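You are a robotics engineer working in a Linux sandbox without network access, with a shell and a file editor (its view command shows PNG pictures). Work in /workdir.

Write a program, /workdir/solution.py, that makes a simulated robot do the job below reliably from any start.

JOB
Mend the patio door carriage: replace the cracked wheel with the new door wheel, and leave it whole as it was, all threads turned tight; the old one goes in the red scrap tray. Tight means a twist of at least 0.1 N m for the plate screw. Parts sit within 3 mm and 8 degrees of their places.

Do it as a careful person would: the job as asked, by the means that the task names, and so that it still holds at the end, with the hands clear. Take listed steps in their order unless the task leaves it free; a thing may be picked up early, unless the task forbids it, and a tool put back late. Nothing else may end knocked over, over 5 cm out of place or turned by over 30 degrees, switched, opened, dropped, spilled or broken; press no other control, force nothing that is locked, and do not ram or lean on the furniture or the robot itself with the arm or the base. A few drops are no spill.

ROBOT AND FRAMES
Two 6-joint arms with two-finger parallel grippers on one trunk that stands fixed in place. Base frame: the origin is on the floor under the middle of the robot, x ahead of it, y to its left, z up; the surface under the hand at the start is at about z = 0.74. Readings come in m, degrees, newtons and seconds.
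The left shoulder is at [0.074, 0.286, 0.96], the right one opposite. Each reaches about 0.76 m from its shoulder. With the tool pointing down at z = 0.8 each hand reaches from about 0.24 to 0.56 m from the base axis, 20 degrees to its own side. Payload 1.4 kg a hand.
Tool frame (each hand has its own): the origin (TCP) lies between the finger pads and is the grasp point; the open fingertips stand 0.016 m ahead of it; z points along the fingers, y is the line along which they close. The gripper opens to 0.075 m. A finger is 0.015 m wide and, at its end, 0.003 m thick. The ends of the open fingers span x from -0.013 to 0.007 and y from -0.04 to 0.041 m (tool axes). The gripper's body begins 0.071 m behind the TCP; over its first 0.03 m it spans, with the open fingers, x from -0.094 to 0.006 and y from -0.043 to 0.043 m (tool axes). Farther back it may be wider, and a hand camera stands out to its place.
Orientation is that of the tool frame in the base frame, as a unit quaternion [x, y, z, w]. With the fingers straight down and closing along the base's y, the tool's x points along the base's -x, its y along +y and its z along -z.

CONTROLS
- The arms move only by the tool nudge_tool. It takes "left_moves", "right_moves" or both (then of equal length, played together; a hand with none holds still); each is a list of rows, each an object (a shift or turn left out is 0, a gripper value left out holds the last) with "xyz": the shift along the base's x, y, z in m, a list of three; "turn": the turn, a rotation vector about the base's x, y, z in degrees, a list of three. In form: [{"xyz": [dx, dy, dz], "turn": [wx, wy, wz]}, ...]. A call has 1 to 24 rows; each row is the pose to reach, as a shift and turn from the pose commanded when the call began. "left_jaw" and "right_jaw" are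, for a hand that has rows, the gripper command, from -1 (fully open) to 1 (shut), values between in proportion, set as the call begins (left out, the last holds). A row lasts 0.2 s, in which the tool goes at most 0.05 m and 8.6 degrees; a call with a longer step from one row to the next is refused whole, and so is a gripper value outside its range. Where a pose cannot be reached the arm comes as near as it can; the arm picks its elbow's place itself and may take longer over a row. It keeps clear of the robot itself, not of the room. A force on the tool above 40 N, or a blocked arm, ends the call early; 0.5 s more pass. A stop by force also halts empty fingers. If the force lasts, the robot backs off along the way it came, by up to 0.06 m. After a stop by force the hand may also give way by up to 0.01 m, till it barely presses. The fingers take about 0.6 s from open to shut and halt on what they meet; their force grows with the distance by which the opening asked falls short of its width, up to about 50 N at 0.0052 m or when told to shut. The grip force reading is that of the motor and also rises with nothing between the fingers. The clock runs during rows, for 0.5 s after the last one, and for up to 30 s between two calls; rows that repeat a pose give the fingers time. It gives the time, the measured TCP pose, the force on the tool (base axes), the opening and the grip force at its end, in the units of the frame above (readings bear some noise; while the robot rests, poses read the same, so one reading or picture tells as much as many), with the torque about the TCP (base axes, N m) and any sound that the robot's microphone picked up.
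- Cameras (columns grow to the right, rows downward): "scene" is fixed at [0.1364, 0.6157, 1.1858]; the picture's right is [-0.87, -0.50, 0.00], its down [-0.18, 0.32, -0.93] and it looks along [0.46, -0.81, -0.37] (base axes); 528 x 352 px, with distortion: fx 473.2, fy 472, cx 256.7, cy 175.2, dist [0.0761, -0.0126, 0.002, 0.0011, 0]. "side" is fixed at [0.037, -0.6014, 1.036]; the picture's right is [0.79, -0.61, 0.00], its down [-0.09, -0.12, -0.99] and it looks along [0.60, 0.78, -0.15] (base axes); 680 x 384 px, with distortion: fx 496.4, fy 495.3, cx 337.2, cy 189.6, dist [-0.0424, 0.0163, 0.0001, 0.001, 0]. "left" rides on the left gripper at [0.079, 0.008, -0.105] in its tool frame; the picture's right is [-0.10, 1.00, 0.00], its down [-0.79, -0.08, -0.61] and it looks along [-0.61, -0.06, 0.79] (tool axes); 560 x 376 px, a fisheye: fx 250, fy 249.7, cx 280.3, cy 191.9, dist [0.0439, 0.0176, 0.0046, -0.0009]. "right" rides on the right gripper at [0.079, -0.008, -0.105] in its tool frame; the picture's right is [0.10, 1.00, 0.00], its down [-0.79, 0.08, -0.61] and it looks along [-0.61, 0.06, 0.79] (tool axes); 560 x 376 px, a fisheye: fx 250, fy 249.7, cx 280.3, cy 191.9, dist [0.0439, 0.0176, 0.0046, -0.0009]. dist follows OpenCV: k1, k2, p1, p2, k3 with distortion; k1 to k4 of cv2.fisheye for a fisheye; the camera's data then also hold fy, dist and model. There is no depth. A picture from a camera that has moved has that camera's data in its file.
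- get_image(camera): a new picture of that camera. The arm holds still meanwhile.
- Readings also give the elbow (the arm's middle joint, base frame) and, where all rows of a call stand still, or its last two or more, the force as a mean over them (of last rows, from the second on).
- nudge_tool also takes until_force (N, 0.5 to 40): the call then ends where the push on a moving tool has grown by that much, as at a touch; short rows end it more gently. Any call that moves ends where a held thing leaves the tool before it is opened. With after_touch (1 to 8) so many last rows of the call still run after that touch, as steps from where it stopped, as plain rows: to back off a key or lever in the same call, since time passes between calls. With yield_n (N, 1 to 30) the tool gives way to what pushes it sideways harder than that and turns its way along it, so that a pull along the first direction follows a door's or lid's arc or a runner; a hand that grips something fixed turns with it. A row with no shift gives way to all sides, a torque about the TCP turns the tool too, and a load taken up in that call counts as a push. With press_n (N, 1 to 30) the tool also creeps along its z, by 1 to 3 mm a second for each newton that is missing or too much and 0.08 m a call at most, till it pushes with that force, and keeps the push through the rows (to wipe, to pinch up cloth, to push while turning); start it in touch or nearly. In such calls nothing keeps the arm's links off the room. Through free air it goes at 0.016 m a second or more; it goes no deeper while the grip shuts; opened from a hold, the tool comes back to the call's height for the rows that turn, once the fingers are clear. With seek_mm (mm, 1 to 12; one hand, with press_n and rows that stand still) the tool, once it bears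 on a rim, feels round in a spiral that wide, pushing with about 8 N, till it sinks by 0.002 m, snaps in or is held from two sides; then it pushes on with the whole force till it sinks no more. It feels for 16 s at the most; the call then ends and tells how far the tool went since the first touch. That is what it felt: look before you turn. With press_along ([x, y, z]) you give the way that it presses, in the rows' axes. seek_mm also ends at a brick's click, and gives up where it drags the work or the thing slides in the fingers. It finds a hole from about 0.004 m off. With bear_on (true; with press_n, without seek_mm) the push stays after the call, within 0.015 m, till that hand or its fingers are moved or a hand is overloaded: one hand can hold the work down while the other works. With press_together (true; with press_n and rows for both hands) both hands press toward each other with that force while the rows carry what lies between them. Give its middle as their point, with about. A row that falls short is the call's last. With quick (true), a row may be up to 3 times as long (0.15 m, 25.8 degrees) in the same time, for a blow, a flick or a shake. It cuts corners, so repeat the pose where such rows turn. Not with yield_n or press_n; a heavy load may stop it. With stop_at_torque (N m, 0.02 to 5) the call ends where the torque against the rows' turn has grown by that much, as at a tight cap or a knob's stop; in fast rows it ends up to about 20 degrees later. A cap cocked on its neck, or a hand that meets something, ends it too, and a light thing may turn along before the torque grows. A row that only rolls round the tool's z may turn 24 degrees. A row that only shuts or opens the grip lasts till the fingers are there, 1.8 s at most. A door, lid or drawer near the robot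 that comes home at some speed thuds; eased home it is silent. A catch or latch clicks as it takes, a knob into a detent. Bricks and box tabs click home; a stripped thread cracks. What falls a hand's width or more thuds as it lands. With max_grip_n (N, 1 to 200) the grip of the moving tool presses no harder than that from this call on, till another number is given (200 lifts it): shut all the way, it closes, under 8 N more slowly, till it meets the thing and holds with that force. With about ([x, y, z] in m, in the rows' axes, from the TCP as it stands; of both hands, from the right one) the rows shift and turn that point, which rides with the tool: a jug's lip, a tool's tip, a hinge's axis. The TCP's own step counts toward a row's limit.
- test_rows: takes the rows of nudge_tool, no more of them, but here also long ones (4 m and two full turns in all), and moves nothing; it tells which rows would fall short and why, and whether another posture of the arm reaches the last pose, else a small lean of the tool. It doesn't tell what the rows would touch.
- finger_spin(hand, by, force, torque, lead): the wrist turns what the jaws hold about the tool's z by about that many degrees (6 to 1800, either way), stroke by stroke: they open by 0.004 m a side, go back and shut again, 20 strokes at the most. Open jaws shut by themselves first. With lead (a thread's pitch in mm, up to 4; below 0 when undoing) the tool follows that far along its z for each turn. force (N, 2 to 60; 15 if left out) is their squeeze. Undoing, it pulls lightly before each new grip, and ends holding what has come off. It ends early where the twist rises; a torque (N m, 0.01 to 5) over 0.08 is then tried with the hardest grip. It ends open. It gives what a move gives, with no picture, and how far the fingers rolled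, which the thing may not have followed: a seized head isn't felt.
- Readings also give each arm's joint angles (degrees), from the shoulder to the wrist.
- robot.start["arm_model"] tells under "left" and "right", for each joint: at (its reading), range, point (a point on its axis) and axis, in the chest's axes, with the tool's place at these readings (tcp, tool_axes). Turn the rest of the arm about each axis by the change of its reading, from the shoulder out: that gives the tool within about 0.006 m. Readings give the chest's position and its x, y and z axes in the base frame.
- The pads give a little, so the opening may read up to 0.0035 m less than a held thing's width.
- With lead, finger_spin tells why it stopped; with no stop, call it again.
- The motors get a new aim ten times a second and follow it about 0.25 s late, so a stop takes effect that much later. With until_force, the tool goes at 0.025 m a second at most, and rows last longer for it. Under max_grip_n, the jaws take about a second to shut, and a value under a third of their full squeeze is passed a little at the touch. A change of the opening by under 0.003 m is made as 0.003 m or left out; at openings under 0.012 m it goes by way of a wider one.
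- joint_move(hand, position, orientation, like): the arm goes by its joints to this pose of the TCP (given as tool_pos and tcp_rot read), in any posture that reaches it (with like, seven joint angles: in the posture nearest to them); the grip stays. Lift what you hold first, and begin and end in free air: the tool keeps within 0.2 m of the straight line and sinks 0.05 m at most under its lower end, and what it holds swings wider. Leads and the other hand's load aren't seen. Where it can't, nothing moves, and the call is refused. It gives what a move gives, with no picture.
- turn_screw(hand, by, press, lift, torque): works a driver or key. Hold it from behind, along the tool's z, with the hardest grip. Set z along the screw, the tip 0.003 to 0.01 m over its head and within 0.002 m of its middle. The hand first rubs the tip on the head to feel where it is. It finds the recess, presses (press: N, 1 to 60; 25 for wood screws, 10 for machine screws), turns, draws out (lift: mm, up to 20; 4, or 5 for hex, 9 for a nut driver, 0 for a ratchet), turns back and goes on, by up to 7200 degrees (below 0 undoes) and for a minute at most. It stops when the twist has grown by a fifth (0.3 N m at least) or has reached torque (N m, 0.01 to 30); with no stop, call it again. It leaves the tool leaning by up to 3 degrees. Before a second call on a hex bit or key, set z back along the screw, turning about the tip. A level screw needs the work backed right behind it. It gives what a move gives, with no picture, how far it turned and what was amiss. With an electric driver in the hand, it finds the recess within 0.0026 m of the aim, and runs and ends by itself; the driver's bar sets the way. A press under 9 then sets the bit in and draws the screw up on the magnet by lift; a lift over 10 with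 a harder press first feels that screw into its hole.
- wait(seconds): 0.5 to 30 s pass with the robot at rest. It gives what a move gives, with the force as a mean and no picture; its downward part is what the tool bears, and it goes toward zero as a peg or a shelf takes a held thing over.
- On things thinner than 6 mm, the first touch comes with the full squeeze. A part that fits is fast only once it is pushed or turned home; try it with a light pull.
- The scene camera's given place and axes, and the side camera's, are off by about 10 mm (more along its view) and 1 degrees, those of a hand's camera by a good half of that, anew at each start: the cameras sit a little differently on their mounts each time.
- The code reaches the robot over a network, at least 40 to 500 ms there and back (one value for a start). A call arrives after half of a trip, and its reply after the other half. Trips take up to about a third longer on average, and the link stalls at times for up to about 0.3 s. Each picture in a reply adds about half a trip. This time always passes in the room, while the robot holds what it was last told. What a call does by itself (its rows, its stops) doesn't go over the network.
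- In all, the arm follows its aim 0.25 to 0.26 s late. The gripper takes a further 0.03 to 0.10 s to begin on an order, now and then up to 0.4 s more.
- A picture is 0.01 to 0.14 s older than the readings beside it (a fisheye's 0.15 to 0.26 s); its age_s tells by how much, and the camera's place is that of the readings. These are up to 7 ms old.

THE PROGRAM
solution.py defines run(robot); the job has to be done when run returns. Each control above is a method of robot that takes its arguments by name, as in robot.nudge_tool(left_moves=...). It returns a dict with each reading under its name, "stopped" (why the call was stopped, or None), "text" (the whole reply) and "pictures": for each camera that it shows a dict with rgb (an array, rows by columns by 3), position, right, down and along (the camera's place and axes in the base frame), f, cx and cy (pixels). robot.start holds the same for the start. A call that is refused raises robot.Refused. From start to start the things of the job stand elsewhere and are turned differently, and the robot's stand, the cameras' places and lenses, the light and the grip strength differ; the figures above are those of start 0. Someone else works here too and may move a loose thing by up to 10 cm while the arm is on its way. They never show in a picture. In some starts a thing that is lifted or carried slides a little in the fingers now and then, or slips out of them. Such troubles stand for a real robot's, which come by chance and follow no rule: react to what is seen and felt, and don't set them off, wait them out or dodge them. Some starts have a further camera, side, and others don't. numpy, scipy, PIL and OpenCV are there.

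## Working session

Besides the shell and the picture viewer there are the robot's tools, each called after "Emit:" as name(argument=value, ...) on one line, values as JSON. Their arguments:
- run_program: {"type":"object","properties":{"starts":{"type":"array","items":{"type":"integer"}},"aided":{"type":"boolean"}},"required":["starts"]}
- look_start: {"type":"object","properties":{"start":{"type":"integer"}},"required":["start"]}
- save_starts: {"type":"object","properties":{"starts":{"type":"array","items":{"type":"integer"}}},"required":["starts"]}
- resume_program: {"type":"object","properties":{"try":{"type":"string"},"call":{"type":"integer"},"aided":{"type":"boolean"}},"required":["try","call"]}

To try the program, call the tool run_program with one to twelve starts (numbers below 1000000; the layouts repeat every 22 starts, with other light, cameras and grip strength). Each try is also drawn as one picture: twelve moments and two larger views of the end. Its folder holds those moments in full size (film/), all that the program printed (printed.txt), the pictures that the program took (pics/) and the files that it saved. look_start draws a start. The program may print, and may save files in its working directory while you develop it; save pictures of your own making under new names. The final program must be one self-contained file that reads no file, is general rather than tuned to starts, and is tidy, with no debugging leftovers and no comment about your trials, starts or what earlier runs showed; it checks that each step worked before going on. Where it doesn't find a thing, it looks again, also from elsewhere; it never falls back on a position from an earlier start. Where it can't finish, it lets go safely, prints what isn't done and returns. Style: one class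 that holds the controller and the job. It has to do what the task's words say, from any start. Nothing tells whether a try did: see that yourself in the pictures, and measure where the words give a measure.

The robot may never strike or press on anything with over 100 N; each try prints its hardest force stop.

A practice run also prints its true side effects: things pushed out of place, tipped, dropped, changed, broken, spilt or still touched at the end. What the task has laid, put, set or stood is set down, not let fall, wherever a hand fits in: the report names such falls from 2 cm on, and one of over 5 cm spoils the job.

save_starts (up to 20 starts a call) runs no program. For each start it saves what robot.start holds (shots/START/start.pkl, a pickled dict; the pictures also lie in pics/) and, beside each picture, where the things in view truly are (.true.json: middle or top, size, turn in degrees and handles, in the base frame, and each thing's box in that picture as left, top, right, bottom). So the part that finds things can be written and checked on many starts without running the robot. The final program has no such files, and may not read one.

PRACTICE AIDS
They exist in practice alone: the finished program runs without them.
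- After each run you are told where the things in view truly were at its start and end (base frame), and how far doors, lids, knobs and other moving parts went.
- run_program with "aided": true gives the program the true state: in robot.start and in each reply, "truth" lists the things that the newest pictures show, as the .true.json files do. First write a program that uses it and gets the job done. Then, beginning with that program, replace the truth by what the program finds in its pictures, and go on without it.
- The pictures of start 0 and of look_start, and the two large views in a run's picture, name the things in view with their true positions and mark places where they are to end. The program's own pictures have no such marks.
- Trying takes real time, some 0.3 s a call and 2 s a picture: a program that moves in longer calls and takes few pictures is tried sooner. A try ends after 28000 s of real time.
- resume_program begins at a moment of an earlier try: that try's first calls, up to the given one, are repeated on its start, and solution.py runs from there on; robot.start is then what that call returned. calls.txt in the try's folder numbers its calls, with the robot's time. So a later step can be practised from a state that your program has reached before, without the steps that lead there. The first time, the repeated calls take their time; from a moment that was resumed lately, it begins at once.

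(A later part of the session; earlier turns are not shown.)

Emit:
run_program(starts=[0,2,8,19,6], aided=true)

```text
start 0: the program ran to its end; ended at 194 s after 67 calls; force stops 0; side effects: none; picture: runs/038_start0/film.png
truly, at the start (base frame, m): door wheel middle [0.6, -0.029, 0.748], turned 132.0 degrees; door wheel middle [0.484, -0.14, 0.764], turned -90.0 degrees; side plate middle [0.49, -0.1, 0.788], turned -90.0 degrees; plate screw middle [0.49, -0.006, 0.782], turned -90.0 degrees; plate screw middle [0.49, -0.194, 0.782], turned -90.0 degrees; cracked wheel middle [0.484, -0.06, 0.764], turned -90.0 degrees; red scrap tray top [0.536, 0.13, 0.744], turned -34.0 degrees; carriage body middle [0.49, -0.1, 0.767], turned -90.0 degrees; scrap tray middle [0.536, 0.13, 0.754], turned -124.0 degrees; electric cross screwdriver middle [0.6, -0.343, 0.899], turned -94.0 degrees; way bar (green end pushed in: it drives in; red: o middle [0.595, -0.343, 0.848], slid to 0.005 (shut -0.005, open 0.005); electric cross screwdriver shaft middle [0.6, -0.344, 0.795], turned to -0.0 degrees (shut 0.0, open 360.0); tool block middle [0.601, -0.344, 0.775], turned -94.0 degrees
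truly, at the end (base frame, m): door wheel middle [0.632, -0.016, 0.748], turned 176.0 degrees; door wheel middle [0.484, -0.14, 0.764], turned -90.0 degrees; side plate middle [0.49, -0.1, 0.788], turned -90.0 degrees; plate screw middle [0.49, -0.006, 0.782], turned -90.0 degrees; plate screw middle [0.49, -0.194, 0.782], turned -90.0 degrees; cracked wheel middle [0.484, -0.06, 0.764], turned -90.0 degrees; red scrap tray top [0.536, 0.13, 0.744], turned -34.0 degrees; tool block middle [0.601, -0.344, 0.775], turned -94.0 degrees; electric cross screwdriver shaft middle [0.495, -0.105, 0.801], turned to -0.0 degrees (shut 0.0, open 360.0); carriage body middle [0.49, -0.1, 0.767], turned -90.0 degrees; way bar (green end pushed in: it drives in; red: o middle [0.526, -0.062, 0.793], slid to -0.005 (shut -0.005, open 0.005); scrap tray middle [0.536, 0.13, 0.754], turned -124.0 degrees; electric cross screwdriver middle [0.56, -0.027, 0.78], turned 151.0 degrees
truly, parts that move: way bar (green end pushed in: it drives in; red: o slides from -5 (shut) to 5 (open) mm: 5 at the start, -5 to 5 on the way, -5 at the end; electric cross screwdriver shaft turns from 0 (shut) to 360 (open) degrees: -0 at the start, -0 to -0 on the way, -0 at the end
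DROP driver [ 0.472 -0.119  0.82 ]
Trying again: the driver slipped out of the fingers.
Unfinished: the driver is nowhere to be seen

start 2: the program ran to its end; ended at 109 s after 37 calls; force stops 0; side effects: none; picture: runs/038_start2/film.png
truly, at the start (base frame, m): door wheel middle [0.371, -0.125, 0.748], turned -103.0 degrees; door wheel middle [0.484, -0.04, 0.764], turned -90.0 degrees; side plate middle [0.49, 0.0, 0.788], turned -90.0 degrees; plate screw middle [0.49, 0.094, 0.782], turned -90.0 degrees; plate screw middle [0.49, -0.094, 0.782], turned -90.0 degrees; cracked wheel middle [0.484, 0.04, 0.764], turned -90.0 degrees; red scrap tray top [0.611, 0.108, 0.744], turned -124.0 degrees; electric cross screwdriver middle [0.6, -0.225, 0.899], turned -117.0 degrees; carriage body middle [0.49, 0.0, 0.767], turned -90.0 degrees; way bar (green end pushed in: it drives in; red: o middle [0.596, -0.223, 0.848], slid to 0.005 (shut -0.005, open 0.005); electric cross screwdriver shaft middle [0.601, -0.225, 0.795], turned to -0.0 degrees (shut 0.0, open 360.0); tool block middle [0.601, -0.226, 0.775], turned -117.0 degrees
truly, at the end (base frame, m): door wheel middle [0.371, -0.125, 0.748], turned -103.0 degrees; door wheel middle [0.484, -0.04, 0.764], turned -90.0 degrees; side plate middle [0.49, 0.0, 0.788], turned -90.0 degrees; plate screw middle [0.49, 0.094, 0.782], turned -90.0 degrees; plate screw middle [0.49, -0.094, 0.782], turned -90.0 degrees; cracked wheel middle [0.484, 0.04, 0.764], turned -90.0 degrees; red scrap tray top [0.642, 0.18, 0.744], turned -119.0 degrees; tool block middle [0.601, -0.226, 0.775], turned -117.0 degrees; electric cross screwdriver shaft middle [0.532, -0.03, 0.765], turned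 to -0.0 degrees (shut 0.0, open 360.0)
truly, parts that move: way bar (green end pushed in: it drives in; red: o slides from -5 (shut) to 5 (open) mm: 5 at the start, 5 to 5 on the way, 5 at the end; electric cross screwdriver shaft turns from 0 (shut) to 360 (open) degrees: -0 at the start, -0 to -0 on the way, -0 at the end
DROP driver [ 0.524 -0.12   0.866]
Trying again: the driver slipped out of the fingers.
Unfinished: the driver can't be brought within reach

start 8: the program ran to its end; ended at 108 s after 38 calls; force stops 0; side effects: none; picture: runs/038_start8/film.png
truly, at the start (base frame, m): door wheel middle [0.584, -0.009, 0.748], turned -65.0 degrees; door wheel middle [0.484, -0.14, 0.764], turned -90.0 degrees; side plate middle [0.49, -0.1, 0.788], turned -90.0 degrees; plate screw middle [0.49, -0.006, 0.782], turned -90.0 degrees; plate screw middle [0.49, -0.194, 0.782], turned -90.0 degrees; cracked wheel middle [0.484, -0.06, 0.764], turned -90.0 degrees; red scrap tray top [0.577, 0.102, 0.744], turned -2.0 degrees; electric cross screwdriver middle [0.502, -0.322, 0.899], turned -98.0 degrees; way bar (green end pushed in: it drives in; red: o middle [0.498, -0.321, 0.848], slid to 0.005 (shut -0.005, open 0.005); electric cross screwdriver shaft middle [0.503, -0.322, 0.795], turned to -0.0 degrees (shut 0.0, open 360.0); tool block middle [0.503, -0.322, 0.775], turned -98.0 degrees; carriage body middle [0.49, -0.1, 0.767], turned -90.0 degrees; scrap tray middle [0.577, 0.102, 0.754], turned -92.0 degrees
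truly, at the end (base frame, m): door wheel middle [0.584, -0.009, 0.748], turned -65.0 degrees; door wheel middle [0.484, -0.14, 0.764], turned -90.0 degrees; side plate middle [0.49, -0.1, 0.788], turned -90.0 degrees; plate screw middle [0.49, -0.006, 0.782], turned -90.0 degrees; plate screw middle [0.49, -0.194, 0.782], turned -90.0 degrees; cracked wheel middle [0.484, -0.06, 0.764], turned -90.0 degrees; red scrap tray top [0.577, 0.102, 0.744], turned -2.0 degrees; tool block middle [0.503, -0.322, 0.775], turned -98.0 degrees; electric cross screwdriver shaft middle [0.5, -0.181, 0.796], turned to 0.0 degrees (shut 0.0, open 360.0); way bar (green end pushed in: it drives in; red: o middle [0.551, -0.173, 0.785], slid to 0.005 (shut -0.005, open 0.005); carriage body middle [0.49, -0.1, 0.767], turned -90.0 degrees; electric cross screwdriver middle [0.601, -0.175, 0.774], turned 0.0 degrees
truly, parts that move: way bar (green end pushed in: it drives in; red: o slides from -5 (shut) to 5 (open) mm: 5 at the start, 5 to 5 on the way, 5 at the end; electric cross screwdriver shaft turns from 0 (shut) to 360 (open) degrees: -0 at the start, -0 to -0 on the way, 0 at the end
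DROP driver [ 0.456 -0.185  0.868]
Trying again: the driver slipped out of the fingers.
Unfinished: the driver can't be brought within reach

start 19: the program ran to its end; ended at 124 s after 49 calls; force stops 0; side effects: none; picture: runs/038_start19/film.png
truly, at the start (base frame, m): door wheel middle [0.306, -0.152, 0.748], turned -177.0 degrees; door wheel middle [0.434, -0.24, 0.764], turned -90.0 degrees; side plate middle [0.44, -0.2, 0.788], turned -90.0 degrees; plate screw middle [0.44, -0.106, 0.782], turned -90.0 degrees; plate screw middle [0.44, -0.294, 0.782], turned -90.0 degrees; cracked wheel middle [0.434, -0.16, 0.764], turned -90.0 degrees; red scrap tray top [0.563, -0.115, 0.744], turned 174.0 degrees; electric cross screwdriver middle [0.457, -0.454, 0.899], turned -109.0 degrees; way bar (green end pushed in: it drives in; red: o middle [0.453, -0.453, 0.848], slid to 0.005 (shut -0.005, open 0.005); carriage body middle [0.44, -0.2, 0.767], turned -90.0 degrees; electric cross screwdriver shaft middle [0.458, -0.454, 0.795], turned to -0.0 degrees (shut 0.0, open 360.0); tool block middle [0.458, -0.454, 0.775], turned -109.0 degrees; scrap tray middle [0.563, -0.115, 0.754], turned 84.0 degrees
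truly, at the end (base frame, m): door wheel middle [0.306, -0.152, 0.748], turned -177.0 degrees; door wheel middle [0.435, -0.24, 0.764], turned -90.0 degrees; side plate middle [0.44, -0.2, 0.788], turned -90.0 degrees; plate screw middle [0.44, -0.106, 0.782], turned -90.0 degrees; plate screw middle [0.44, -0.294, 0.782], turned -90.0 degrees; cracked wheel middle [0.435, -0.159, 0.764], turned -91.0 degrees; red scrap tray top [0.563, -0.115, 0.744], turned 174.0 degrees; tool block middle [0.458, -0.454, 0.775], turned -109.0 degrees; carriage body middle [0.441, -0.2, 0.767], turned -90.0 degrees; electric cross screwdriver shaft middle [0.338, -0.178, 0.761], turned to -0.0 degrees (shut 0.0, open 360.0); way bar (green end pushed in: it drives in; red: o middle [0.295, -0.211, 0.761], slid to 0.005 (shut -0.005, open 0.005); electric cross screwdriver middle [0.249, -0.233, 0.761], turned -61.0 degrees; scrap tray middle [0.563, -0.115, 0.754], turned 84.0 degrees; leaflet middle [0.766, -0.173, 0.873], turned -87.0 degrees
truly, parts that move: way bar (green end pushed in: it drives in; red: o slides from -5 (shut) to 5 (open) mm: 5 at the start, 5 to 5 on the way, 5 at the end; electric cross screwdriver shaft turns from 0 (shut) to 360 (open) degrees: -0 at the start, -0 to -0 on the way, -0 at the end
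DROP driver [ 0.419 -0.119  0.876]
Trying again: the driver slipped out of the fingers.
Unfinished: the driver is nowhere to be seen

start 6: the program ran to its end; ended at 448 s after 178 calls; force stops 0; side effects: none; picture: runs/038_start6/film.png
truly, at the start (base frame, m): door wheel middle [0.647, -0.001, 0.748], turned -128.0 degrees; door wheel middle [0.484, -0.09, 0.764], turned -90.0 degrees; side plate middle [0.49, -0.05, 0.788], turned -90.0 degrees; plate screw middle [0.49, 0.044, 0.782], turned -90.0 degrees; plate screw middle [0.49, -0.144, 0.782], turned -90.0 degrees; cracked wheel middle [0.484, -0.01, 0.764], turned -90.0 degrees; red scrap tray top [0.418, 0.17, 0.744], turned -156.0 degrees; electric cross screwdriver middle [0.515, -0.268, 0.899], turned -89.0 degrees; way bar (green end pushed in: it drives in; red: o middle [0.51, -0.268, 0.848], slid to 0.005 (shut -0.005, open 0.005); scrap tray middle [0.418, 0.17, 0.754], turned 114.0 degrees; carriage body middle [0.49, -0.05, 0.767], turned -90.0 degrees; electric cross screwdriver shaft middle [0.515, -0.268, 0.795], turned to -0.0 degrees (shut 0.0, open 360.0); tool block middle [0.516, -0.268, 0.775], turned -89.0 degrees
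truly, at the end (base frame, m): door wheel middle [0.647, -0.001, 0.748], turned -128.0 degrees; door wheel middle [0.484, -0.09, 0.764], turned -90.0 degrees; side plate middle [0.49, -0.05, 0.788], turned -90.0 degrees; plate screw middle [0.49, 0.044, 0.782], turned -90.0 degrees; plate screw middle [0.49, -0.144, 0.782], turned -90.0 degrees; cracked wheel middle [0.484, -0.01, 0.764], turned -90.0 degrees; red scrap tray top [0.418, 0.17, 0.744], turned -156.0 degrees; electric cross screwdriver middle [0.514, -0.271, 0.899], turned -90.0 degrees; way bar (green end pushed in: it drives in; red: o middle [0.518, -0.27, 0.848], slid to -0.005 (shut -0.005, open 0.005); electric cross screwdriver shaft middle [0.512, -0.27, 0.795], turned to 15.1 degrees (shut 0.0, open 360.0); tool block middle [0.512, -0.269, 0.775], turned -89.0 degrees; carriage body middle [0.49, -0.05, 0.767], turned -90.0 degrees; scrap tray middle [0.418, 0.17, 0.754], turned 114.0 degrees
truly, parts that move: way bar (green end pushed in: it drives in; red: o slides from -5 (shut) to 5 (open) mm: 5 at the start, -5 to 5 on the way, -5 at the end; electric cross screwdriver shaft turns from 0 (shut) to 360 (open) degrees: -0 at the start, -0 to 15.1 on the way, 15.1 at the end
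DROP driver [ 0.418 -0.102  0.861]
Trying again: the driver slipped out of the fingers.
```

```bash
cd /workdir && ls && wc -l src/*.py && cat tools/build.sh && cat exp/full.py && cat exp/drop_head.py
```

```text
__pycache__
exp
pics
runs
shots
solution.py
src
start0
tmp.png
tools
view
   85 src/a_geom.py
  285 src/b_vision.py
   52 src/c_arm.py
  170 src/d_shapes.py
  550 src/e_control.py
  620 src/f_job.py
 1762 total
#!/bin/bash
# usage: build.sh experiment.py [checkpoint.pkl]
cd /workdir; cat src/[a-y]_*.py tools/debug_tail.py "$1" > solution.py
if [ -n "$2" ]; then python3 - "$2" >> solution.py <<'EOP'
import sys,zlib,base64,pickle
b=open(sys.argv[1],'rb').read()
print("\nCK=%r"%base64.b64encode(zlib.compress(b)))
print('resume at call',pickle.loads(b)[0],file=sys.stderr)
EOP
fi
python3 -m py_compile solution.py
def run(robot):
    develop(robot,None,LAST)
LAST=16

def dropper(thing,index,part):
    """practice only: lets the thing go during its index-th move"""
    plain=CarriageMender.play; seen=[0]
    def play(self,hand,poses,**o):
        if self.held(hand)==thing and not o and seen[0]>=0:
            seen[0]+=1
            if seen[0]==index:
                seen[0]=-1
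                k=max(1,int(len(poses)*part)); plain(self,hand,poses[:k])
                log('DROP at',self.where(thing)[:3,3])
                self.grip(hand,self.width(hand)+0.006); self.pause(1); 
                plain(self,hand,[self.sent[hand]]*2,**{hand+'_jaw':1.0}); log_truth(self,'dropped')
                return 'the held thing left the tool'
        return plain(self,hand,poses,**o)
    CarriageMender.play=play

def dropper_by_distance(thing,metres,skip=0):
    """practice only: lets the thing go after it has been carried so far"""
    plain=CarriageMender.play; left=[metres]
    def play(self,hand,poses,**o):
        if self.held(hand)==thing and not o and left[0] is not None and getattr(self,'next_step',0)>=skip:
            last=self.sent[hand]
            for k,p in enumerate(poses):
                left[0]-=norm(p[:3,3]-last[:3,3]); last=p
                if left[0]<0:
                    left[0]=None; plain(self,hand,poses[:k+1])
                    log('DROP at',self.where(thing)[:3,3]); print('DROP',thing,np.round(self.where(thing)[:3,3],3))
                    self.grip(hand,self.width(hand)+0.006); self.pause(1)
                    plain(self,hand,[self.sent[hand]]*2,**{hand+'_jaw':1.0}); log_truth(self,'dropped')
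                    return 'the held thing left the tool'
        return plain(self,hand,poses,**o)
    CarriageMender.play=play
def seeded(robot): return np.random.default_rng(int(abs(sum(robot.start['right_joint angles'])*1000)))
```

```bash
cd /workdir && cat src/a_geom.py src/b_vision.py
```

```text
"""Mends the patio door carriage: swaps the cracked wheel for the new one."""
import re
from functools import lru_cache
from itertools import chain, combinations, islice, product

import cv2
import numpy as np
from scipy.spatial import ConvexHull
from scipy.spatial.transform import Rotation

MM = 0.001
DEG = np.pi / 180
UP = np.array([0.0, 0.0, 1.0])


# ---------------------------------------------------------------- poses (4 x 4 matrices)

def pose(xyz=(0, 0, 0), rotvec=(0, 0, 0)):
    out = np.eye(4)
    out[:3, :3] = cv2.Rodrigues(np.array(rotvec, float))[0]
    out[:3, 3] = xyz
    return out


def inv(a):
    out = np.eye(4)
    out[:3, :3] = a[:3, :3].T
    out[:3, 3] = -a[:3, :3].T @ a[:3, 3]
    return out


def apply(a, points):
    return np.asarray(points, float) @ a[:3, :3].T + a[:3, 3]


def twist(step, pivot):
    """The motion that turns by step[3:] about the pivot and shifts by step[:3]."""
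    out = pose(rotvec=step[3:6])
    out[:3, 3] = pivot - out[:3, :3] @ pivot + step[:3]
    return out


def gap(to, start):
    """Shift and rotation vector from one pose to another."""
    turn = Rotation.from_matrix(to[:3, :3] @ start[:3, :3].T).as_rotvec()
    return np.concatenate([to[:3, 3] - start[:3, 3], turn])


def moved(a, step):
    return twist(np.asarray(step, float), a[:3, 3]) @ a


def raised(a, height):
    return pose((0, 0, height)) @ a


def heading(a):
    return np.arctan2(a[1, 0] - a[0, 1], a[0, 0] + a[1, 1])


def standing(xyz, yaw=0.0):
    return pose(xyz, (0, 0, yaw))


def wrap(angle, period):
    return (angle + period / 2) % period - period / 2


def upright(a, height):
    """The pose stood straight at this height, with whichever of its two long sides is nearer to the robot in front."""
    return standing((a[0, 3], a[1, 3], height), wrap(heading(a), np.pi))


def hand_pose(xyz, yaw=0.0, pitch=0.0):
    """Fingers down, tipped forward by pitch, and turned about the vertical by yaw."""
    return standing(xyz, yaw) @ pose(rotvec=(0, np.pi - pitch, 0))


def unit(v):
    return v / (np.linalg.norm(v, axis=-1, keepdims=True) + 1e-12)


def norm(v):
    return np.linalg.norm(v, axis=-1)


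# ---------------------------------------------------------------- shapes
# A shape is a list of pieces. A piece may have: "planes", a convex solid that hides what is behind it;
# "edges", points with tangents; "side", the wall of an upright cylinder or cone, whose outline depends on the view.

def solid(corners):
    return {"planes": np.unique(ConvexHull(corners).equations.round(7), axis=0), "corners": np.array(corners)}


def line(a, b, step=4 * MM, trim=1 * MM):
    a, b = np.array(a, float), np.array(b, float)
    length = norm(b - a)
    count = max(1, int(round(length / step)))
    along = (trim + (np.arange(count) + 0.5) / count * (length - 2 * trim))[:, None]
    return {"edges": np.hstack([a + along * unit(b - a), np.tile(unit(b - a), (count, 1))])}


def circle(x, y, z, radius, count=24):
    angle = (np.arange(count) + 0.5) * 2 * np.pi / count
    c, s, o = np.cos(angle), np.sin(angle), np.zeros(count)
    return {"edges": np.stack([x + radius * c, y + radius * s, z + o, -s, c, o], 1)}


def outline(corners, **spacing):
    return [line(a, b, **spacing) for a, b in zip(corners, list(corners[1:]) + [corners[0]])]


def rectangle(x0, x1, y0, y1, z):
    return [(x0, y0, z), (x1, y0, z), (x1, y1, z), (x0, y1, z)]


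def box(x0, x1, y0, y1, z0, z1, edges="tbs", **spacing):
    """A box with the edges of its (t)op, (b)ottom and (s)ides."""
    low, high = rectangle(x0, x1, y0, y1, z0), rectangle(x0, x1, y0, y1, z1)
    out = [solid(low + high)]
    out += outline(high, **spacing) if "t" in edges else []
    out += outline(low, **spacing) if "b" in edges else []
    out += [line(a, b, **spacing) for a, b in zip(low, high)] if "s" in edges else []
    return out


def disc(x, y, z0, z1, radius, edges="tbs", count=24, step=3 * MM, foot=None):
    """An upright cylinder with the edges of its (t)op, (b)ottom and (s)ide; a cone if its foot has another radius."""
    ends = (radius if foot is None else foot, z0, "b"), (radius, z1, "t")
    out = [solid(np.vstack([circle(x, y, z, size, 16)["edges"][:, :3] for size, z, _ in ends]))]
    out += [circle(x, y, z, size, count) for size, z, key in ends if key in edges]
    if "s" in edges:
        out.append({"side": (x, y, line((ends[0][0], 0, z0), (radius, 0, z1), step, 0)["edges"])})
    return out


def placed(shape, at):
    """The shape as it stands at an upright pose."""
    out = []
    for piece in shape:
        if "corners" in piece:
            out.append(solid(apply(at, piece["corners"])))
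        elif "edges" in piece:
            out.append({"edges": np.hstack([apply(at, piece["edges"][:, :3]), piece["edges"][:, 3:] @ at[:3, :3].T])})
        else:
            x, y, z = apply(at, (*piece["side"][:2], 0))
            out.append({"side": (x, y, piece["side"][2] + (0, 0, z, 0, 0, 0))})
    return out


def edge_points(shape, eye):
    """Points and tangents of a shape's edges for an eye in the shape's frame."""
    rows = [piece["edges"] for piece in shape if "edges" in piece]
    for x, y, wall in (piece["side"] for piece in shape if "side" in piece):
        radius, _, z, outward, _, upward = wall.T
        cosine = (radius + outward / upward * (eye[2] - z)) / (np.hypot(eye[0] - x, eye[1] - y) + 1e-9)
        for side in (-1, 1):
            angle = np.arctan2(eye[1] - y, eye[0] - x) + side * np.arccos(cosine.clip(-1, 1))
            c, s = np.cos(angle), np.sin(angle)
            rows.append(np.stack([x + radius * c, y + radius * s, z, outward * c, outward * s, upward], 1)[abs(cosine) < 1])
    return np.vstack(rows)


def outer_points(shape):
    """The corners of a shape's solids, and points between those of the simpler ones."""
    out = []
    for corners in (piece["corners"] for piece in shape if "corners" in piece):
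        pairs = combinations(corners, 2) if len(corners) <= 8 else ()
        out += [corners] + [line(a, b, 0.03, 0)["edges"][:, :3] for a, b in pairs]
    return np.unique(np.vstack(out).round(4), axis=0)


def distance(points, shape, at):
    """How far, at the least, each point lies outside the shape's solids."""
    points = apply(inv(at), points)
    solids = [piece["planes"] for piece in shape if "planes" in piece]
    return np.min([(points @ planes[:, :3].T + planes[:, 3]).max(1) for planes in solids], 0)


def hidden(eye, points, shape, at, margin=-0.25 * MM):
    """Which points the shape's solids, grown by the margin, hide from the eye."""
    back = inv(at)
    eye, points = apply(back, eye), apply(back, points)
    out = np.zeros(len(points), bool)
    for planes in (piece["planes"] for piece in shape if "planes" in piece):
        outside = planes[:, :3] @ eye + planes[:, 3] - margin
        rate = (points - eye) @ planes[:, :3].T
        cross = -outside / np.where(np.abs(rate) < 1e-12, 1e-12, rate)
        enter = np.where(rate < 0, cross, 0).max(1).clip(0)
        leave = np.where(rate >= 0, cross, 1).min(1).clip(None, 1)
        out |= enter < leave
    return out


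# ---------------------------------------------------------------- pictures
# A view is a picture's dict with "pose", the camera's best known pose, and "screens", what may block the view.

def make_view(picture):
    view = dict(picture)
    axes = np.array([picture["right"], picture["down"], picture["along"]]).T
    view["read"] = pose(picture["position"], Rotation.from_matrix(axes).as_rotvec())
    view["pose"] = view["read"].copy()
    view["screens"] = []
    view["image"] = cv2.GaussianBlur(np.asarray(picture["rgb"], np.float32), (0, 0), 0.6)
    return view


def project(view, points):
    p = apply(inv(view["pose"]), points)
    k = view.get("dist", np.zeros(5))
    if view.get("model") == "fisheye":
        radius = np.hypot(p[..., 0], p[..., 1]) + 1e-12
        angle = np.arctan2(radius, p[..., 2])
        a2 = angle ** 2
        scale = angle * (1 + a2 * (k[0] + a2 * (k[1] + a2 * (k[2] + a2 * k[3])))) / radius
        x, y = p[..., 0] * scale, p[..., 1] * scale
        off = angle > 1.15
    else:
        a, b = p[..., 0] / p[..., 2], p[..., 1] / p[..., 2]
        r2 = a * a + b * b
        scale = 1 + r2 * (k[0] + r2 * (k[1] + r2 * k[4]))
        x = a * scale + 2 * k[2] * a * b + k[3] * (r2 + 2 * a * a)
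        y = b * scale + k[2] * (r2 + 2 * b * b) + 2 * k[3] * a * b
        off = (p[..., 2] <= 0) | (r2 > 1.2)
    pixels = np.stack([view["f"] * x + view["cx"], view.get("fy", view["f"]) * y + view["cy"]], -1)
    pixels[off] = -1000
    return pixels


def in_frame(view, pixels, border=3):
    rows, columns = view["image"].shape[:2]
    return ((pixels > border) & (pixels < (columns - 1 - border, rows - 1 - border))).all(-1)


def in_sight(view, points):
    flat = np.reshape(points, (-1, 3))
    seen = in_frame(view, project(view, flat))
    for shape, at, margin in view["screens"]:
        seen[seen] = ~hidden(view["pose"][:3, 3], flat[seen], shape, at, margin)
    return seen.reshape(np.shape(points)[:-1])


def sample(image, pixels):
    flat = np.asarray(pixels, np.float32).reshape(-1, 2)
    padded = np.zeros((-(-len(flat) // 512) * 512 or 512, 2), np.float32)
    padded[:len(flat)] = flat
    out = cv2.remap(image, padded.reshape(-1, 512, 2), None, cv2.INTER_LINEAR, borderMode=cv2.BORDER_REPLICATE)
    return out.reshape(len(padded), -1)[:len(flat)].reshape(np.shape(pixels)[:-1] + image.shape[2:])


def visible_edges(view, shape, at):
    """The shape's edge points that the view should show, in the shape's frame, with their normals in the picture."""
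    eye = view["pose"][:3, 3]
    edges = edge_points(shape, apply(inv(at), eye))
    points = apply(at, edges[:, :3])
    keep = in_sight(view, points)
    keep[keep] = ~hidden(eye, points[keep], shape, at)
    edges, points = edges[keep], points[keep]
    tangents = unit(project(view, points + 1e-5 * edges[:, 3:] @ at[:3, :3].T) - project(view, points))
    return edges[:, :3], tangents[:, ::-1] * (1, -1)


def edge_strength(view, pixels, normals, reach):
    """Colour change per pixel across each edge point, at half-pixel offsets along its normal."""
    offsets = np.arange(-np.ceil(2 * reach) - 2, np.ceil(2 * reach) + 3) / 2
    across = pixels[:, None] + offsets[None, :, None] * normals[:, None]
    along = (normals[:, ::-1] * (1, -1))[:, None]
    colours = sum(sample(view["image"], across + k * along) for k in (-1, 0, 1)) / 3
    return offsets[1:-1], norm(colours[:, 2:] - colours[:, :-2])


def find_edges(view, pixels, normals, reach):
    """For each edge point the offset of the likeliest edge along its normal, and that edge's weight."""
    offsets, strength = edge_strength(view, pixels, normals, reach)
    before, here, after = strength[:, :-2], strength[:, 1:-1], strength[:, 2:]
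    peaks = (here >= before) & (here > after) & (here > 4)
    merit = peaks * np.sqrt(here.clip(0, 60)) * np.exp(-1.5 * (offsets[1:-1] / reach) ** 2)
    index = (np.arange(len(pixels)), merit.argmax(1))
    bend = np.minimum(before[index] - 2 * here[index] + after[index], -1e-6)
    offset = offsets[1:-1][index[1]] + (0.25 * (before[index] - after[index]) / bend).clip(-0.25, 0.25)
    return offset, peaks[index] * ((here[index] - 4) / 14).clip(0, 1)


def spread(shift, turn):
    """Covariance of a twist from its standard deviations in mm and degrees (one value or three each)."""
    return np.diag(np.concatenate([np.ones(3) * shift * MM, np.ones(3) * turn * DEG]) ** 2)


def fit(views, shape, guess, doubt, pivot=None, start=None, reaches=(5, 3.5, 2.5, 2, 1.5, 1.5)):
    """Lays the shape's edges on those in the views. doubt is the covariance of the guess, as a twist about the pivot.

    Returns the pose "at", its covariance "doubt", the "share" of the edges that was found and their "count".
    """
    pivot = guess[:3, 3] if pivot is None else pivot
    prior = np.linalg.inv(doubt)
    step = np.zeros(6) if start is None else np.array(start, float)
    nudges = 1e-5 * np.eye(6)
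    result = {"at": guess, "doubt": doubt, "share": 0.0, "count": 0.0, "step": np.zeros(6), "surprise": 0.0}
    for reach in reaches:
        at = twist(step, pivot) @ guess
        nudged = np.array([twist(step + nudge, pivot) @ guess for nudge in nudges])
        slopes, offsets, weights = [np.zeros((0, 6))], [[]], [[]]
        for view in views:
            local, normals = visible_edges(view, shape, at)
            if len(local):
                pixels = project(view, apply(at, local))
                shifted = project(view, local @ nudged[:, :3, :3].transpose(0, 2, 1) + nudged[:, None, :3, 3])
                slopes.append((((shifted - pixels) * normals).sum(-1) / 1e-5).T.clip(-1e5, 1e5))
                offset, weight = find_edges(view, pixels, normals, reach)
                offsets.append(offset)
                weights.append(weight)
        slopes, offsets, weights = np.vstack(slopes), np.concatenate(offsets), np.concatenate(weights)
        if len(offsets) < 6:
            return result
        change = np.zeros(6)
        for width in (reach, reach * 0.6, reach * 0.4, reach * 0.4):
            trust = weights / (1 + ((offsets - slopes @ change) / width) ** 2) ** 2
            information = slopes.T @ (slopes * trust[:, None]) + prior
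            change = np.linalg.solve(information, slopes.T @ (trust * offsets) - prior @ step)
        step = step + change
        count = float((weights * np.exp(-0.5 * ((offsets - slopes @ change) / 0.6) ** 2)).sum())
        result = {"at": twist(step, pivot) @ guess, "doubt": np.linalg.inv(information), "step": step,
                  "share": count / len(offsets), "count": count, "surprise": float(step @ prior @ step)}
    return result


def search(views, shape, guess, doubt, pivot=None, draws=1500, tries=4):
    """Like fit, but first looks through all the poses that the doubt allows for good places to start from."""
    pivot = guess[:3, 3] if pivot is None else pivot
    root = np.linalg.cholesky(doubt)
    rng = np.random.default_rng(0)
    seen = [(view,) + visible_edges(view, shape, guess) for view in views]
    seen = [(view, local[::len(local) // 150 + 1], normals[::len(local) // 150 + 1])
            for view, local, normals in seen if len(local)]

    def merit(draw, blur):
        steps = draw @ root.T
        turns = Rotation.from_rotvec(steps[:, 3:]).as_matrix().transpose(0, 2, 1)
        total = -0.004 * (draw ** 2).sum(1)
        for view, local, normals in seen:
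            pixels = project(view, (apply(guess, local) - pivot) @ turns + pivot + steps[:, None, :3])
            total += sample_edge_map(view, blur, pixels, normals).mean(1) / len(seen)
        return total

    crowd = rng.normal(size=(draws, 6))
    crowd[0] = 0
    leaders = crowd[np.argsort(-merit(crowd, 3.0))[:12]]
    for blur, stride in ((3.0, 0.4), (3.0, 0.25), (2.0, 0.2), (2.0, 0.12), (1.0, 0.1), (1.0, 0.05)):
        crowd = leaders[:, None] + stride * rng.normal(size=(len(leaders), 50, 6)) * (np.arange(50) > 0)[:, None]
        merits = merit(crowd.reshape(-1, 6), blur).reshape(len(leaders), -1)
        leaders = crowd[np.arange(len(leaders)), merits.argmax(1)][np.argsort(-merits.max(1))]
    fits = [fit(views, shape, guess, doubt, pivot, root @ draw) for draw in leaders[:tries]]
    return max(fits, key=lambda found: found["share"] - 0.002 * found["surprise"])


def sample_edge_map(view, blur, pixels, normals):
    """How much edge of the right direction lies near each pixel."""
    maps = view.setdefault("edge maps", {})
    if blur not in maps:
        dx, dy = (cv2.Sobel(view["image"], cv2.CV_32F, k, 1 - k) / 8 for k in (1, 0))
        xx, yy, xy = (dx * dx).sum(-1), (dy * dy).sum(-1), (dx * dy).sum(-1)
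        size = np.sqrt(xx + yy) + 1e-6
        weight = ((size - 3) / 12).clip(0, 1) / size ** 2
        layers = np.dstack([(xx + yy) * weight, (xx - yy) * weight, 2 * xy * weight]).astype(np.float32)
        maps[blur] = cv2.GaussianBlur(layers, (0, 0), blur) * (1 + blur) / 2
    nx, ny = normals[:, 0], normals[:, 1]
    layers = sample(maps[blur], pixels)
    aligned = layers[..., 1] * (nx * nx - ny * ny) + layers[..., 2] * 2 * nx * ny
    return np.minimum(0.8 * aligned + 0.2 * layers[..., 0], 0.7) * in_frame(view, pixels)
```

```bash
cd /workdir && cat src/c_arm.py src/d_shapes.py
```

```text
# ---------------------------------------------------------------- arms

BENT = 36 * DEG  # with a straighter elbow an arm is unsteady


def make_arm(start, hand):
    """The chain of an arm's six joints, in the base frame, from the robot's own description."""
    model = start["arm_model"][hand]
    chest = pose(start["chest position"])
    chest[:3, :3] = np.array(start["chest axes"]).T
    used = [k for k, axis in enumerate(model["axis"]) if any(axis)]
    tool = pose(model["tcp"], Rotation.from_matrix(np.array(model["tool_axes"]).T).as_rotvec())
    return {"points": apply(chest, model["point"])[used], "axes": unit(np.array(model["axis"])[used] @ chest[:3, :3].T),
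            "home": np.radians(model["at"])[used], "range": np.radians(model["range"])[used], "tool": chest @ tool,
            "used": used}


def forward(arm, angles):
    """The tool's pose at these joint angles, its Jacobian, and a point on each joint's axis."""
    carry, axes, points = np.eye(4), [], []
    for point, axis, turn in zip(arm["points"], arm["axes"], angles - arm["home"]):
        axes.append(carry[:3, :3] @ axis)
        points.append(apply(carry, point))
        carry = carry @ twist(np.concatenate([np.zeros(3), axis * turn]), point)
    tool, axes, points = carry @ arm["tool"], np.array(axes), np.array(points)
    return tool, np.hstack([np.cross(axes, tool[:3, 3] - points), axes]).T, points


def solve(arm, goal, near=None, least_bend=BENT - 8 * DEG):
    """Joint angles for a tool pose, or for the nearest one."""
    angles = arm["home"].copy() if near is None else near
    low, high = arm["range"].T.copy()
    low[2] = least_bend
    weights = np.array([1, 1, 1, 0.15, 0.15, 0.15])
    for _ in range(25 if near is None else 8):
        tool, jacobian, _ = forward(arm, angles)
        error, jacobian = gap(goal, tool) * weights, jacobian * weights[:, None]
        for _ in range(2):
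            change = np.linalg.solve(jacobian.T @ jacobian + 1e-6 * np.eye(6), jacobian.T @ error)
            jacobian = jacobian * ~((angles <= low) & (change < 0) | (angles >= high) & (change > 0))
        if norm(change) < 1e-5:
            break
        angles = (angles + change * min(1.0, 0.5 / np.abs(change).max())).clip(low, high)
    return angles


def joint_room(arm, angles):
    """The least room in degrees that a joint has left. The arm keeps off the trunk and keeps its elbow bent."""
    low, high = arm["range"].T.copy()
    low[2], high[0], high[2] = BENT, 66 * DEG, 148 * DEG
    return (np.minimum(angles - low, high - angles) * (1, 1, 0.5, 1, 1, 1)).min() / DEG


# ---------------------------------------------------------------- the things, measured in m
# Each frame lies under its thing's middle. The carriage's has y along the plate and the wheels toward -x.

BENCH = 0.74
PINS = [(-0.006, y) for y in (-0.04, 0.04)]
SCREWS = [(0.0, y) for y in (-0.094, 0.094)]
WHEEL_SEAT, SPACER_SEAT, PLATE_SEAT, PIN_TOP = 0.0157, 0.0315, 0.0382, 0.045
HEAD_TOP, RECESS, THREAD = 0.05, 0.0027, 0.004
BLOCK_TOP, BLOCK_FLOOR, TRAY_FLOOR, BAR_TRAVEL = 0.07, 0.006, 0.004, 0.005

STAND = box(-0.044, 0.042, -0.1279, 0.1279, 0, 0.0069) + box(-0.0319, 0.0295, -0.1141, 0.1141, 0.0069, 0.0137)
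STAND += [piece for x in (-0.0371, 0.035) for y in (-0.1211, 0.1211)
          for piece in disc(x, y, 0.0069, 0.009, 0.0025, "t", 8)]
STAND += box(0.08, 0.1106, -0.1001, -0.0199, 0, 0.0128)
BODY = [piece for ends in ((-0.1053, -0.0831), (0.0831, 0.1053))
        for piece in box(-0.0231, 0.0231, *ends, 0.0137, 0.0379, "ts")]
BODY += box(0.0192, 0.0231, -0.0831, 0.0831, 0.0137, 0.037, "t") + [circle(*xy, 0.0379, 0.0029, 10) for xy in SCREWS]
BODY += [piece for xy in PINS for piece in disc(*xy, 0.0137, 0.0428, 0.006, "s")]
PLATE = box(-0.0231, 0.0231, -0.1052, 0.1052, 0, 0.0066, "tb") + [circle(*xy, 0.0066, 0.0063) for xy in PINS]
PLATE += box(-0.0056, 0.0056, -0.0245, 0.0245, 0.0066, 0.018, "tb")
PLATE += [piece for xy in SCREWS for piece in disc(*xy, 0.0066, 0.016, 0.0055, "")]
WHEEL = disc(0, 0, 0.0012, 0.0148, 0.022, "tb", 40) + [circle(0, 0, 0.0148, 0.006, 14)]
SPACER = disc(0, 0, 0, 0.0058, 0.012, "tb", 32)
BLOCK = box(-0.035, 0.035, -0.0525, 0.0525, 0, BLOCK_TOP) + [circle(0, 0, BLOCK_TOP, 0.0054, 14)]
TRAY = box(-0.048, 0.048, -0.06, 0.06, 0, 0.027)[1:] + box(-0.048, 0.048, -0.06, 0.06, 0, TRAY_FLOOR, "")
TRAY += [box(*wall, 0, 0.027, "")[0] for wall in ((-0.048, -0.044, -0.06, 0.06), (0.044, 0.048, -0.06, 0.06),
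                                                  (-0.048, 0.048, -0.06, -0.056), (-0.048, 0.048, 0.056, 0.06))]
BOARD = [(-0.05, -0.21, 0.002), (-0.05, 0.21, 0.002), (0.1, 0.21, 0.265), (0.1, -0.21, 0.265)]
LEAFLET = outline(BOARD, step=8 * MM) + [solid(BOARD + [(0.14, y, 0) for y in (-0.21, 0.21)])]


def driver_shape(bar=None):
    """The driver with its tip at the origin. Where it is known which way the bar is set, that and the pads show too."""
    corners = [disc(x, y, 0.118, 0.22, 0.006, "s", step=5 * MM) for x in (-0.015, 0.015) for y in (-0.015, 0.015)]
    out = [corner[1] for corner in corners] + [solid(np.vstack([corner[0]["corners"] for corner in corners]))]
    for side in (-1, 1):
        out += [line((side * 0.0195, -0.012, z), (side * 0.0195, 0.012, z)) for z in (0.1135, 0.2193)]
        out += [line((-0.012, side * 0.0195, z), (0.012, side * 0.0195, z)) for z in (0.1135, 0.2193)]
    out += disc(0, 0, 0.0944, 0.1135, 0.0142, "bs", 30) + disc(0, 0, 0.0866, 0.0944, 0.0142, "bs", 14, foot=0.007)
    out += disc(0, 0, 0.007, 0.0866, 0.003, "s") + disc(0, 0, 0, 0.007, 0.0029, "s", step=2 * MM, foot=0.0007)
    if bar is not None:
        shift = bar * BAR_TRAVEL
        out += box(shift - 0.0254, shift + 0.0254, -0.004, 0.004, 0.0984, 0.1067, step=3 * MM, trim=0.5 * MM)
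        for y in (-0.0213, 0.0213):
            out += outline([(x, y, z) for x, z, _ in rectangle(-0.013, 0.013, 0.1263, 0.1903, 0)])
    return out


def turned(*yaws):
    return [standing((0, 0, 0), yaw * DEG) for yaw in yaws]


# The driver on its side, with the handle over the origin.
LYING = pose((0.166, 0, 0.021), (0, -90 * DEG, 0)) @ turned(180)[0]
ON_BENCH = spread((5, 5, 0.01), (0.01, 0.01, 4))

# How each kind of thing looks from above: its colour, the height where that shows, its half sizes or radius,
# the ways and heights at which it may lie under that outline, and how rough a first guess and a later one are.
# For what gets carried: its width between the fingers, the height of their tips, the squeeze and its weight in N.
USUAL = {"lies": turned(0), "levels": (0,), "rough": spread((7, 7, 2), (0.5, 0.5, 6)), "doubt": ON_BENCH}
KINDS = {
    "stand": {"shape": STAND, "colour": "blue", "top": 0.01, "half": (0.043, 0.128),
              "rough": spread((12, 12, 15), (3, 3, 5))},
    "body": {"shape": BODY},
    "block": {"shape": BLOCK, "colour": "yellow", "top": 0.05, "half": (0.04, 0.055),
              "lies": turned(*range(-60, 91, 30))},
    "tray": {"shape": TRAY, "colour": "red", "top": 0.016, "half": (0.05, 0.062), "lies": turned(*range(-60, 91, 30))},
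    "leaflet": {"shape": LEAFLET, "colour": "white", "top": 0.0, "half": (0.05, 0.22),
                "rough": spread((7, 28, 2), (0.5, 0.5, 6))},
    "driver": {"shape": driver_shape(), "colour": "deep blue", "top": 0.03, "half": (0.028, 0.057),
               "lies": [turn @ LYING for turn in turned(90, -90)], "levels": (0, 0.025), "rough": spread(9, (9, 9, 7)),
               "doubt": spread(4, 2.5), "width": 0.042, "squeeze": 200, "weight": 3.1},
    "plate": {"shape": PLATE, "colour": "white", "top": 0.006, "half": (0.023, 0.105),
              "width": 0.051, "tips": 0.008, "squeeze": 40, "weight": 2.7},
    "new wheel": {"shape": WHEEL, "colour": "white", "top": 0.012, "half": (0.023,),
                  "width": 0.043, "tips": 0.003, "squeeze": 25, "weight": 0.2},
    "cracked wheel": {"shape": WHEEL, "colour": "yellow", "top": 0.012, "half": (0.023,),
                      "width": 0.043, "tips": 0.003, "squeeze": 25, "weight": 0.2},
    "spacer": {"shape": SPACER, "colour": "yellow", "top": 0.005, "half": (0.013,),
               "width": 0.023, "tips": 0.001, "squeeze": 20, "weight": 0.1},
    "good wheel": {"shape": WHEEL},
    "other spacer": {"shape": SPACER},
}
KINDS = {name: {**USUAL, **kind} for name, kind in KINDS.items()}
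SEATS = {"cracked wheel": WHEEL_SEAT, "new wheel": WHEEL_SEAT, "spacer": SPACER_SEAT, "plate": PLATE_SEAT}


def finger_outline(width):
    """The edges of both fingers that their own camera sees, in the tool's frame."""
    back = np.array([(5.25, 3.3, 15), (5.3, 4.6, 8), (5.5, 6.45, -4), (5.65, 9.45, -16), (5.8, 15.35, -30),
                     (6.0, 20.2, -42), (6.1, 24.9, -54)]) * MM
    face = np.array([(-3.3, 0, 15.5), (-12.8, 0.33, 8), (-22.8, 0.52, -4), (-33.1, 1.35, -15)]) * MM
    tip = np.array([(5.25, 0.4, 16), (5.25, 2.6, 16)]) * MM
    out = []
    for side in (-1, 1):
        for corners, step in ((back, 2 * MM), (face, 3 * MM), (tip, 0.4 * MM)):
            corners = (corners + (0, width / 2, 0)) * (1, side, 1)
            out += [line(a, b, step, 0) for a, b in zip(corners, corners[1:])]
    return out


@lru_cache(maxsize=None)
def gripper_solids(millimetres):
    """The gripper's fingers, at an opening of so many mm, and its body, in the tool's frame."""
    sections = np.array([(-4, 3.4, 16), (-14, 4.6, 8), (-34, 9.5, -16), (-66, 22, -46), (-94, 26, -66)]) * MM
    out = [solid([(x, side * (millimetres * MM / 2 + y), z) for far, thick, z in pair
                  for x in (far, 0.006) for y in (0, thick)])
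           for side in (-1, 1) for pair in zip(sections, sections[1:])]
    return out + box(-0.09, 0.008, -0.05, 0.05, -0.09, -0.06, "") + box(-0.075, -0.013, -0.03, 0.03, -0.25, -0.09, "")


CAMERA = box(0.075, 0.1, -0.02, 0.02, -0.128, -0.103, "") + box(0, 0.075, -0.004, 0.004, -0.125, -0.115, "")


@lru_cache(maxsize=None)
def gripper_points(millimetres):
    """Points all over the gripper and its camera, and how much room each of them wants."""
    points = outer_points(gripper_solids(millimetres) + CAMERA)
    return points, np.minimum(0.08 * (0.016 - points[:, 2]), 0.008)


# ---------------------------------------------------------------- colours, and first guesses of where things are

CELL = 4 * MM


def bench_grid(height, cell=CELL):
    axes = np.arange(0.2, 0.85, cell), np.arange(-0.6, 0.4, cell), [BENCH + height]
    return np.stack(np.meshgrid(*axes, indexing="ij"), -1)[:, :, 0]


def colours(view, points):
    """How much, from 0 to 1, the view shows each colour at these points. The bench is taken to be grey."""
    if "grey" not in view:
        spots = bench_grid(0, 0.02)[2:-8, 7:-7]
        spots = spots[in_sight(view, spots)]
        view["grey"] = np.median(sample(view["image"], project(view, spots)), 0) if len(spots) > 40 else 110
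    r, g, b = np.moveaxis(np.log((sample(view["image"], project(view, points)) + 8) / (view["grey"] + 8)), -1, 0)
    signs = {"blue": b - r - 0.28, "deep blue": b - r - 1.1, "red": r - g - 0.55, "green": g - np.maximum(r, b) - 0.25,
             "yellow": np.minimum(r - b - 0.32, 0.55 - r + g), "white": np.minimum(g - 0.3, 0.32 - np.abs(r - b)),
             "grey": np.minimum(0.2 - np.abs(r - b), 0.7 - np.abs(g))}
    return {name: (0.5 + 5 * sign).clip(0, 1) for name, sign in signs.items()}


def guesses(view, kind, level=0.0):
    """The upright poses at which the view shows most of the kind's colour, with little of it round about."""
    grid = bench_grid(level + kind["top"])
    seen = in_sight(view, grid).astype(np.float32)
    colour = (colours(view, grid)[kind["colour"]] * seen).astype(np.float32)
    reach = int(norm(np.array(kind["half"])) / CELL) + 6
    x, y = np.mgrid[-reach:reach + 1, -reach:reach + 1] * CELL
    yaws = np.arange(-90, 90, 10) * DEG if len(kind["half"]) == 2 else [0.0]
    scores = []
    for yaw in yaws:
        along = np.abs([x * np.cos(yaw) + y * np.sin(yaw), y * np.cos(yaw) - x * np.sin(yaw)])
        beyond = (np.array([np.hypot(x, y)] if len(yaws) == 1 else along).T - kind["half"]).max(-1).T
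        shares = []
        for zone in (beyond < 0, (beyond > 0.004) & (beyond < 0.02)):
            zone = (zone / zone.sum()).astype(np.float32)
            sums = [cv2.filter2D(layer, -1, zone, borderType=cv2.BORDER_CONSTANT) for layer in (colour, seen)]
            shares.append(sums[0] / np.maximum(sums[1], 0.7))
        scores.append(shares[0] - shares[1])
    best, out = np.max(scores, 0), []
    while len(out) < 3 and best.max() > 0.12:
        i, j = np.unravel_index(best.argmax(), best.shape)
        out.append(standing((*grid[i, j, :2], BENCH + level), yaws[np.argmax([score[i, j] for score in scores])]))
        best[norm(grid - grid[i, j]) < 1.5 * min(kind["half"])] = 0
    return out
```

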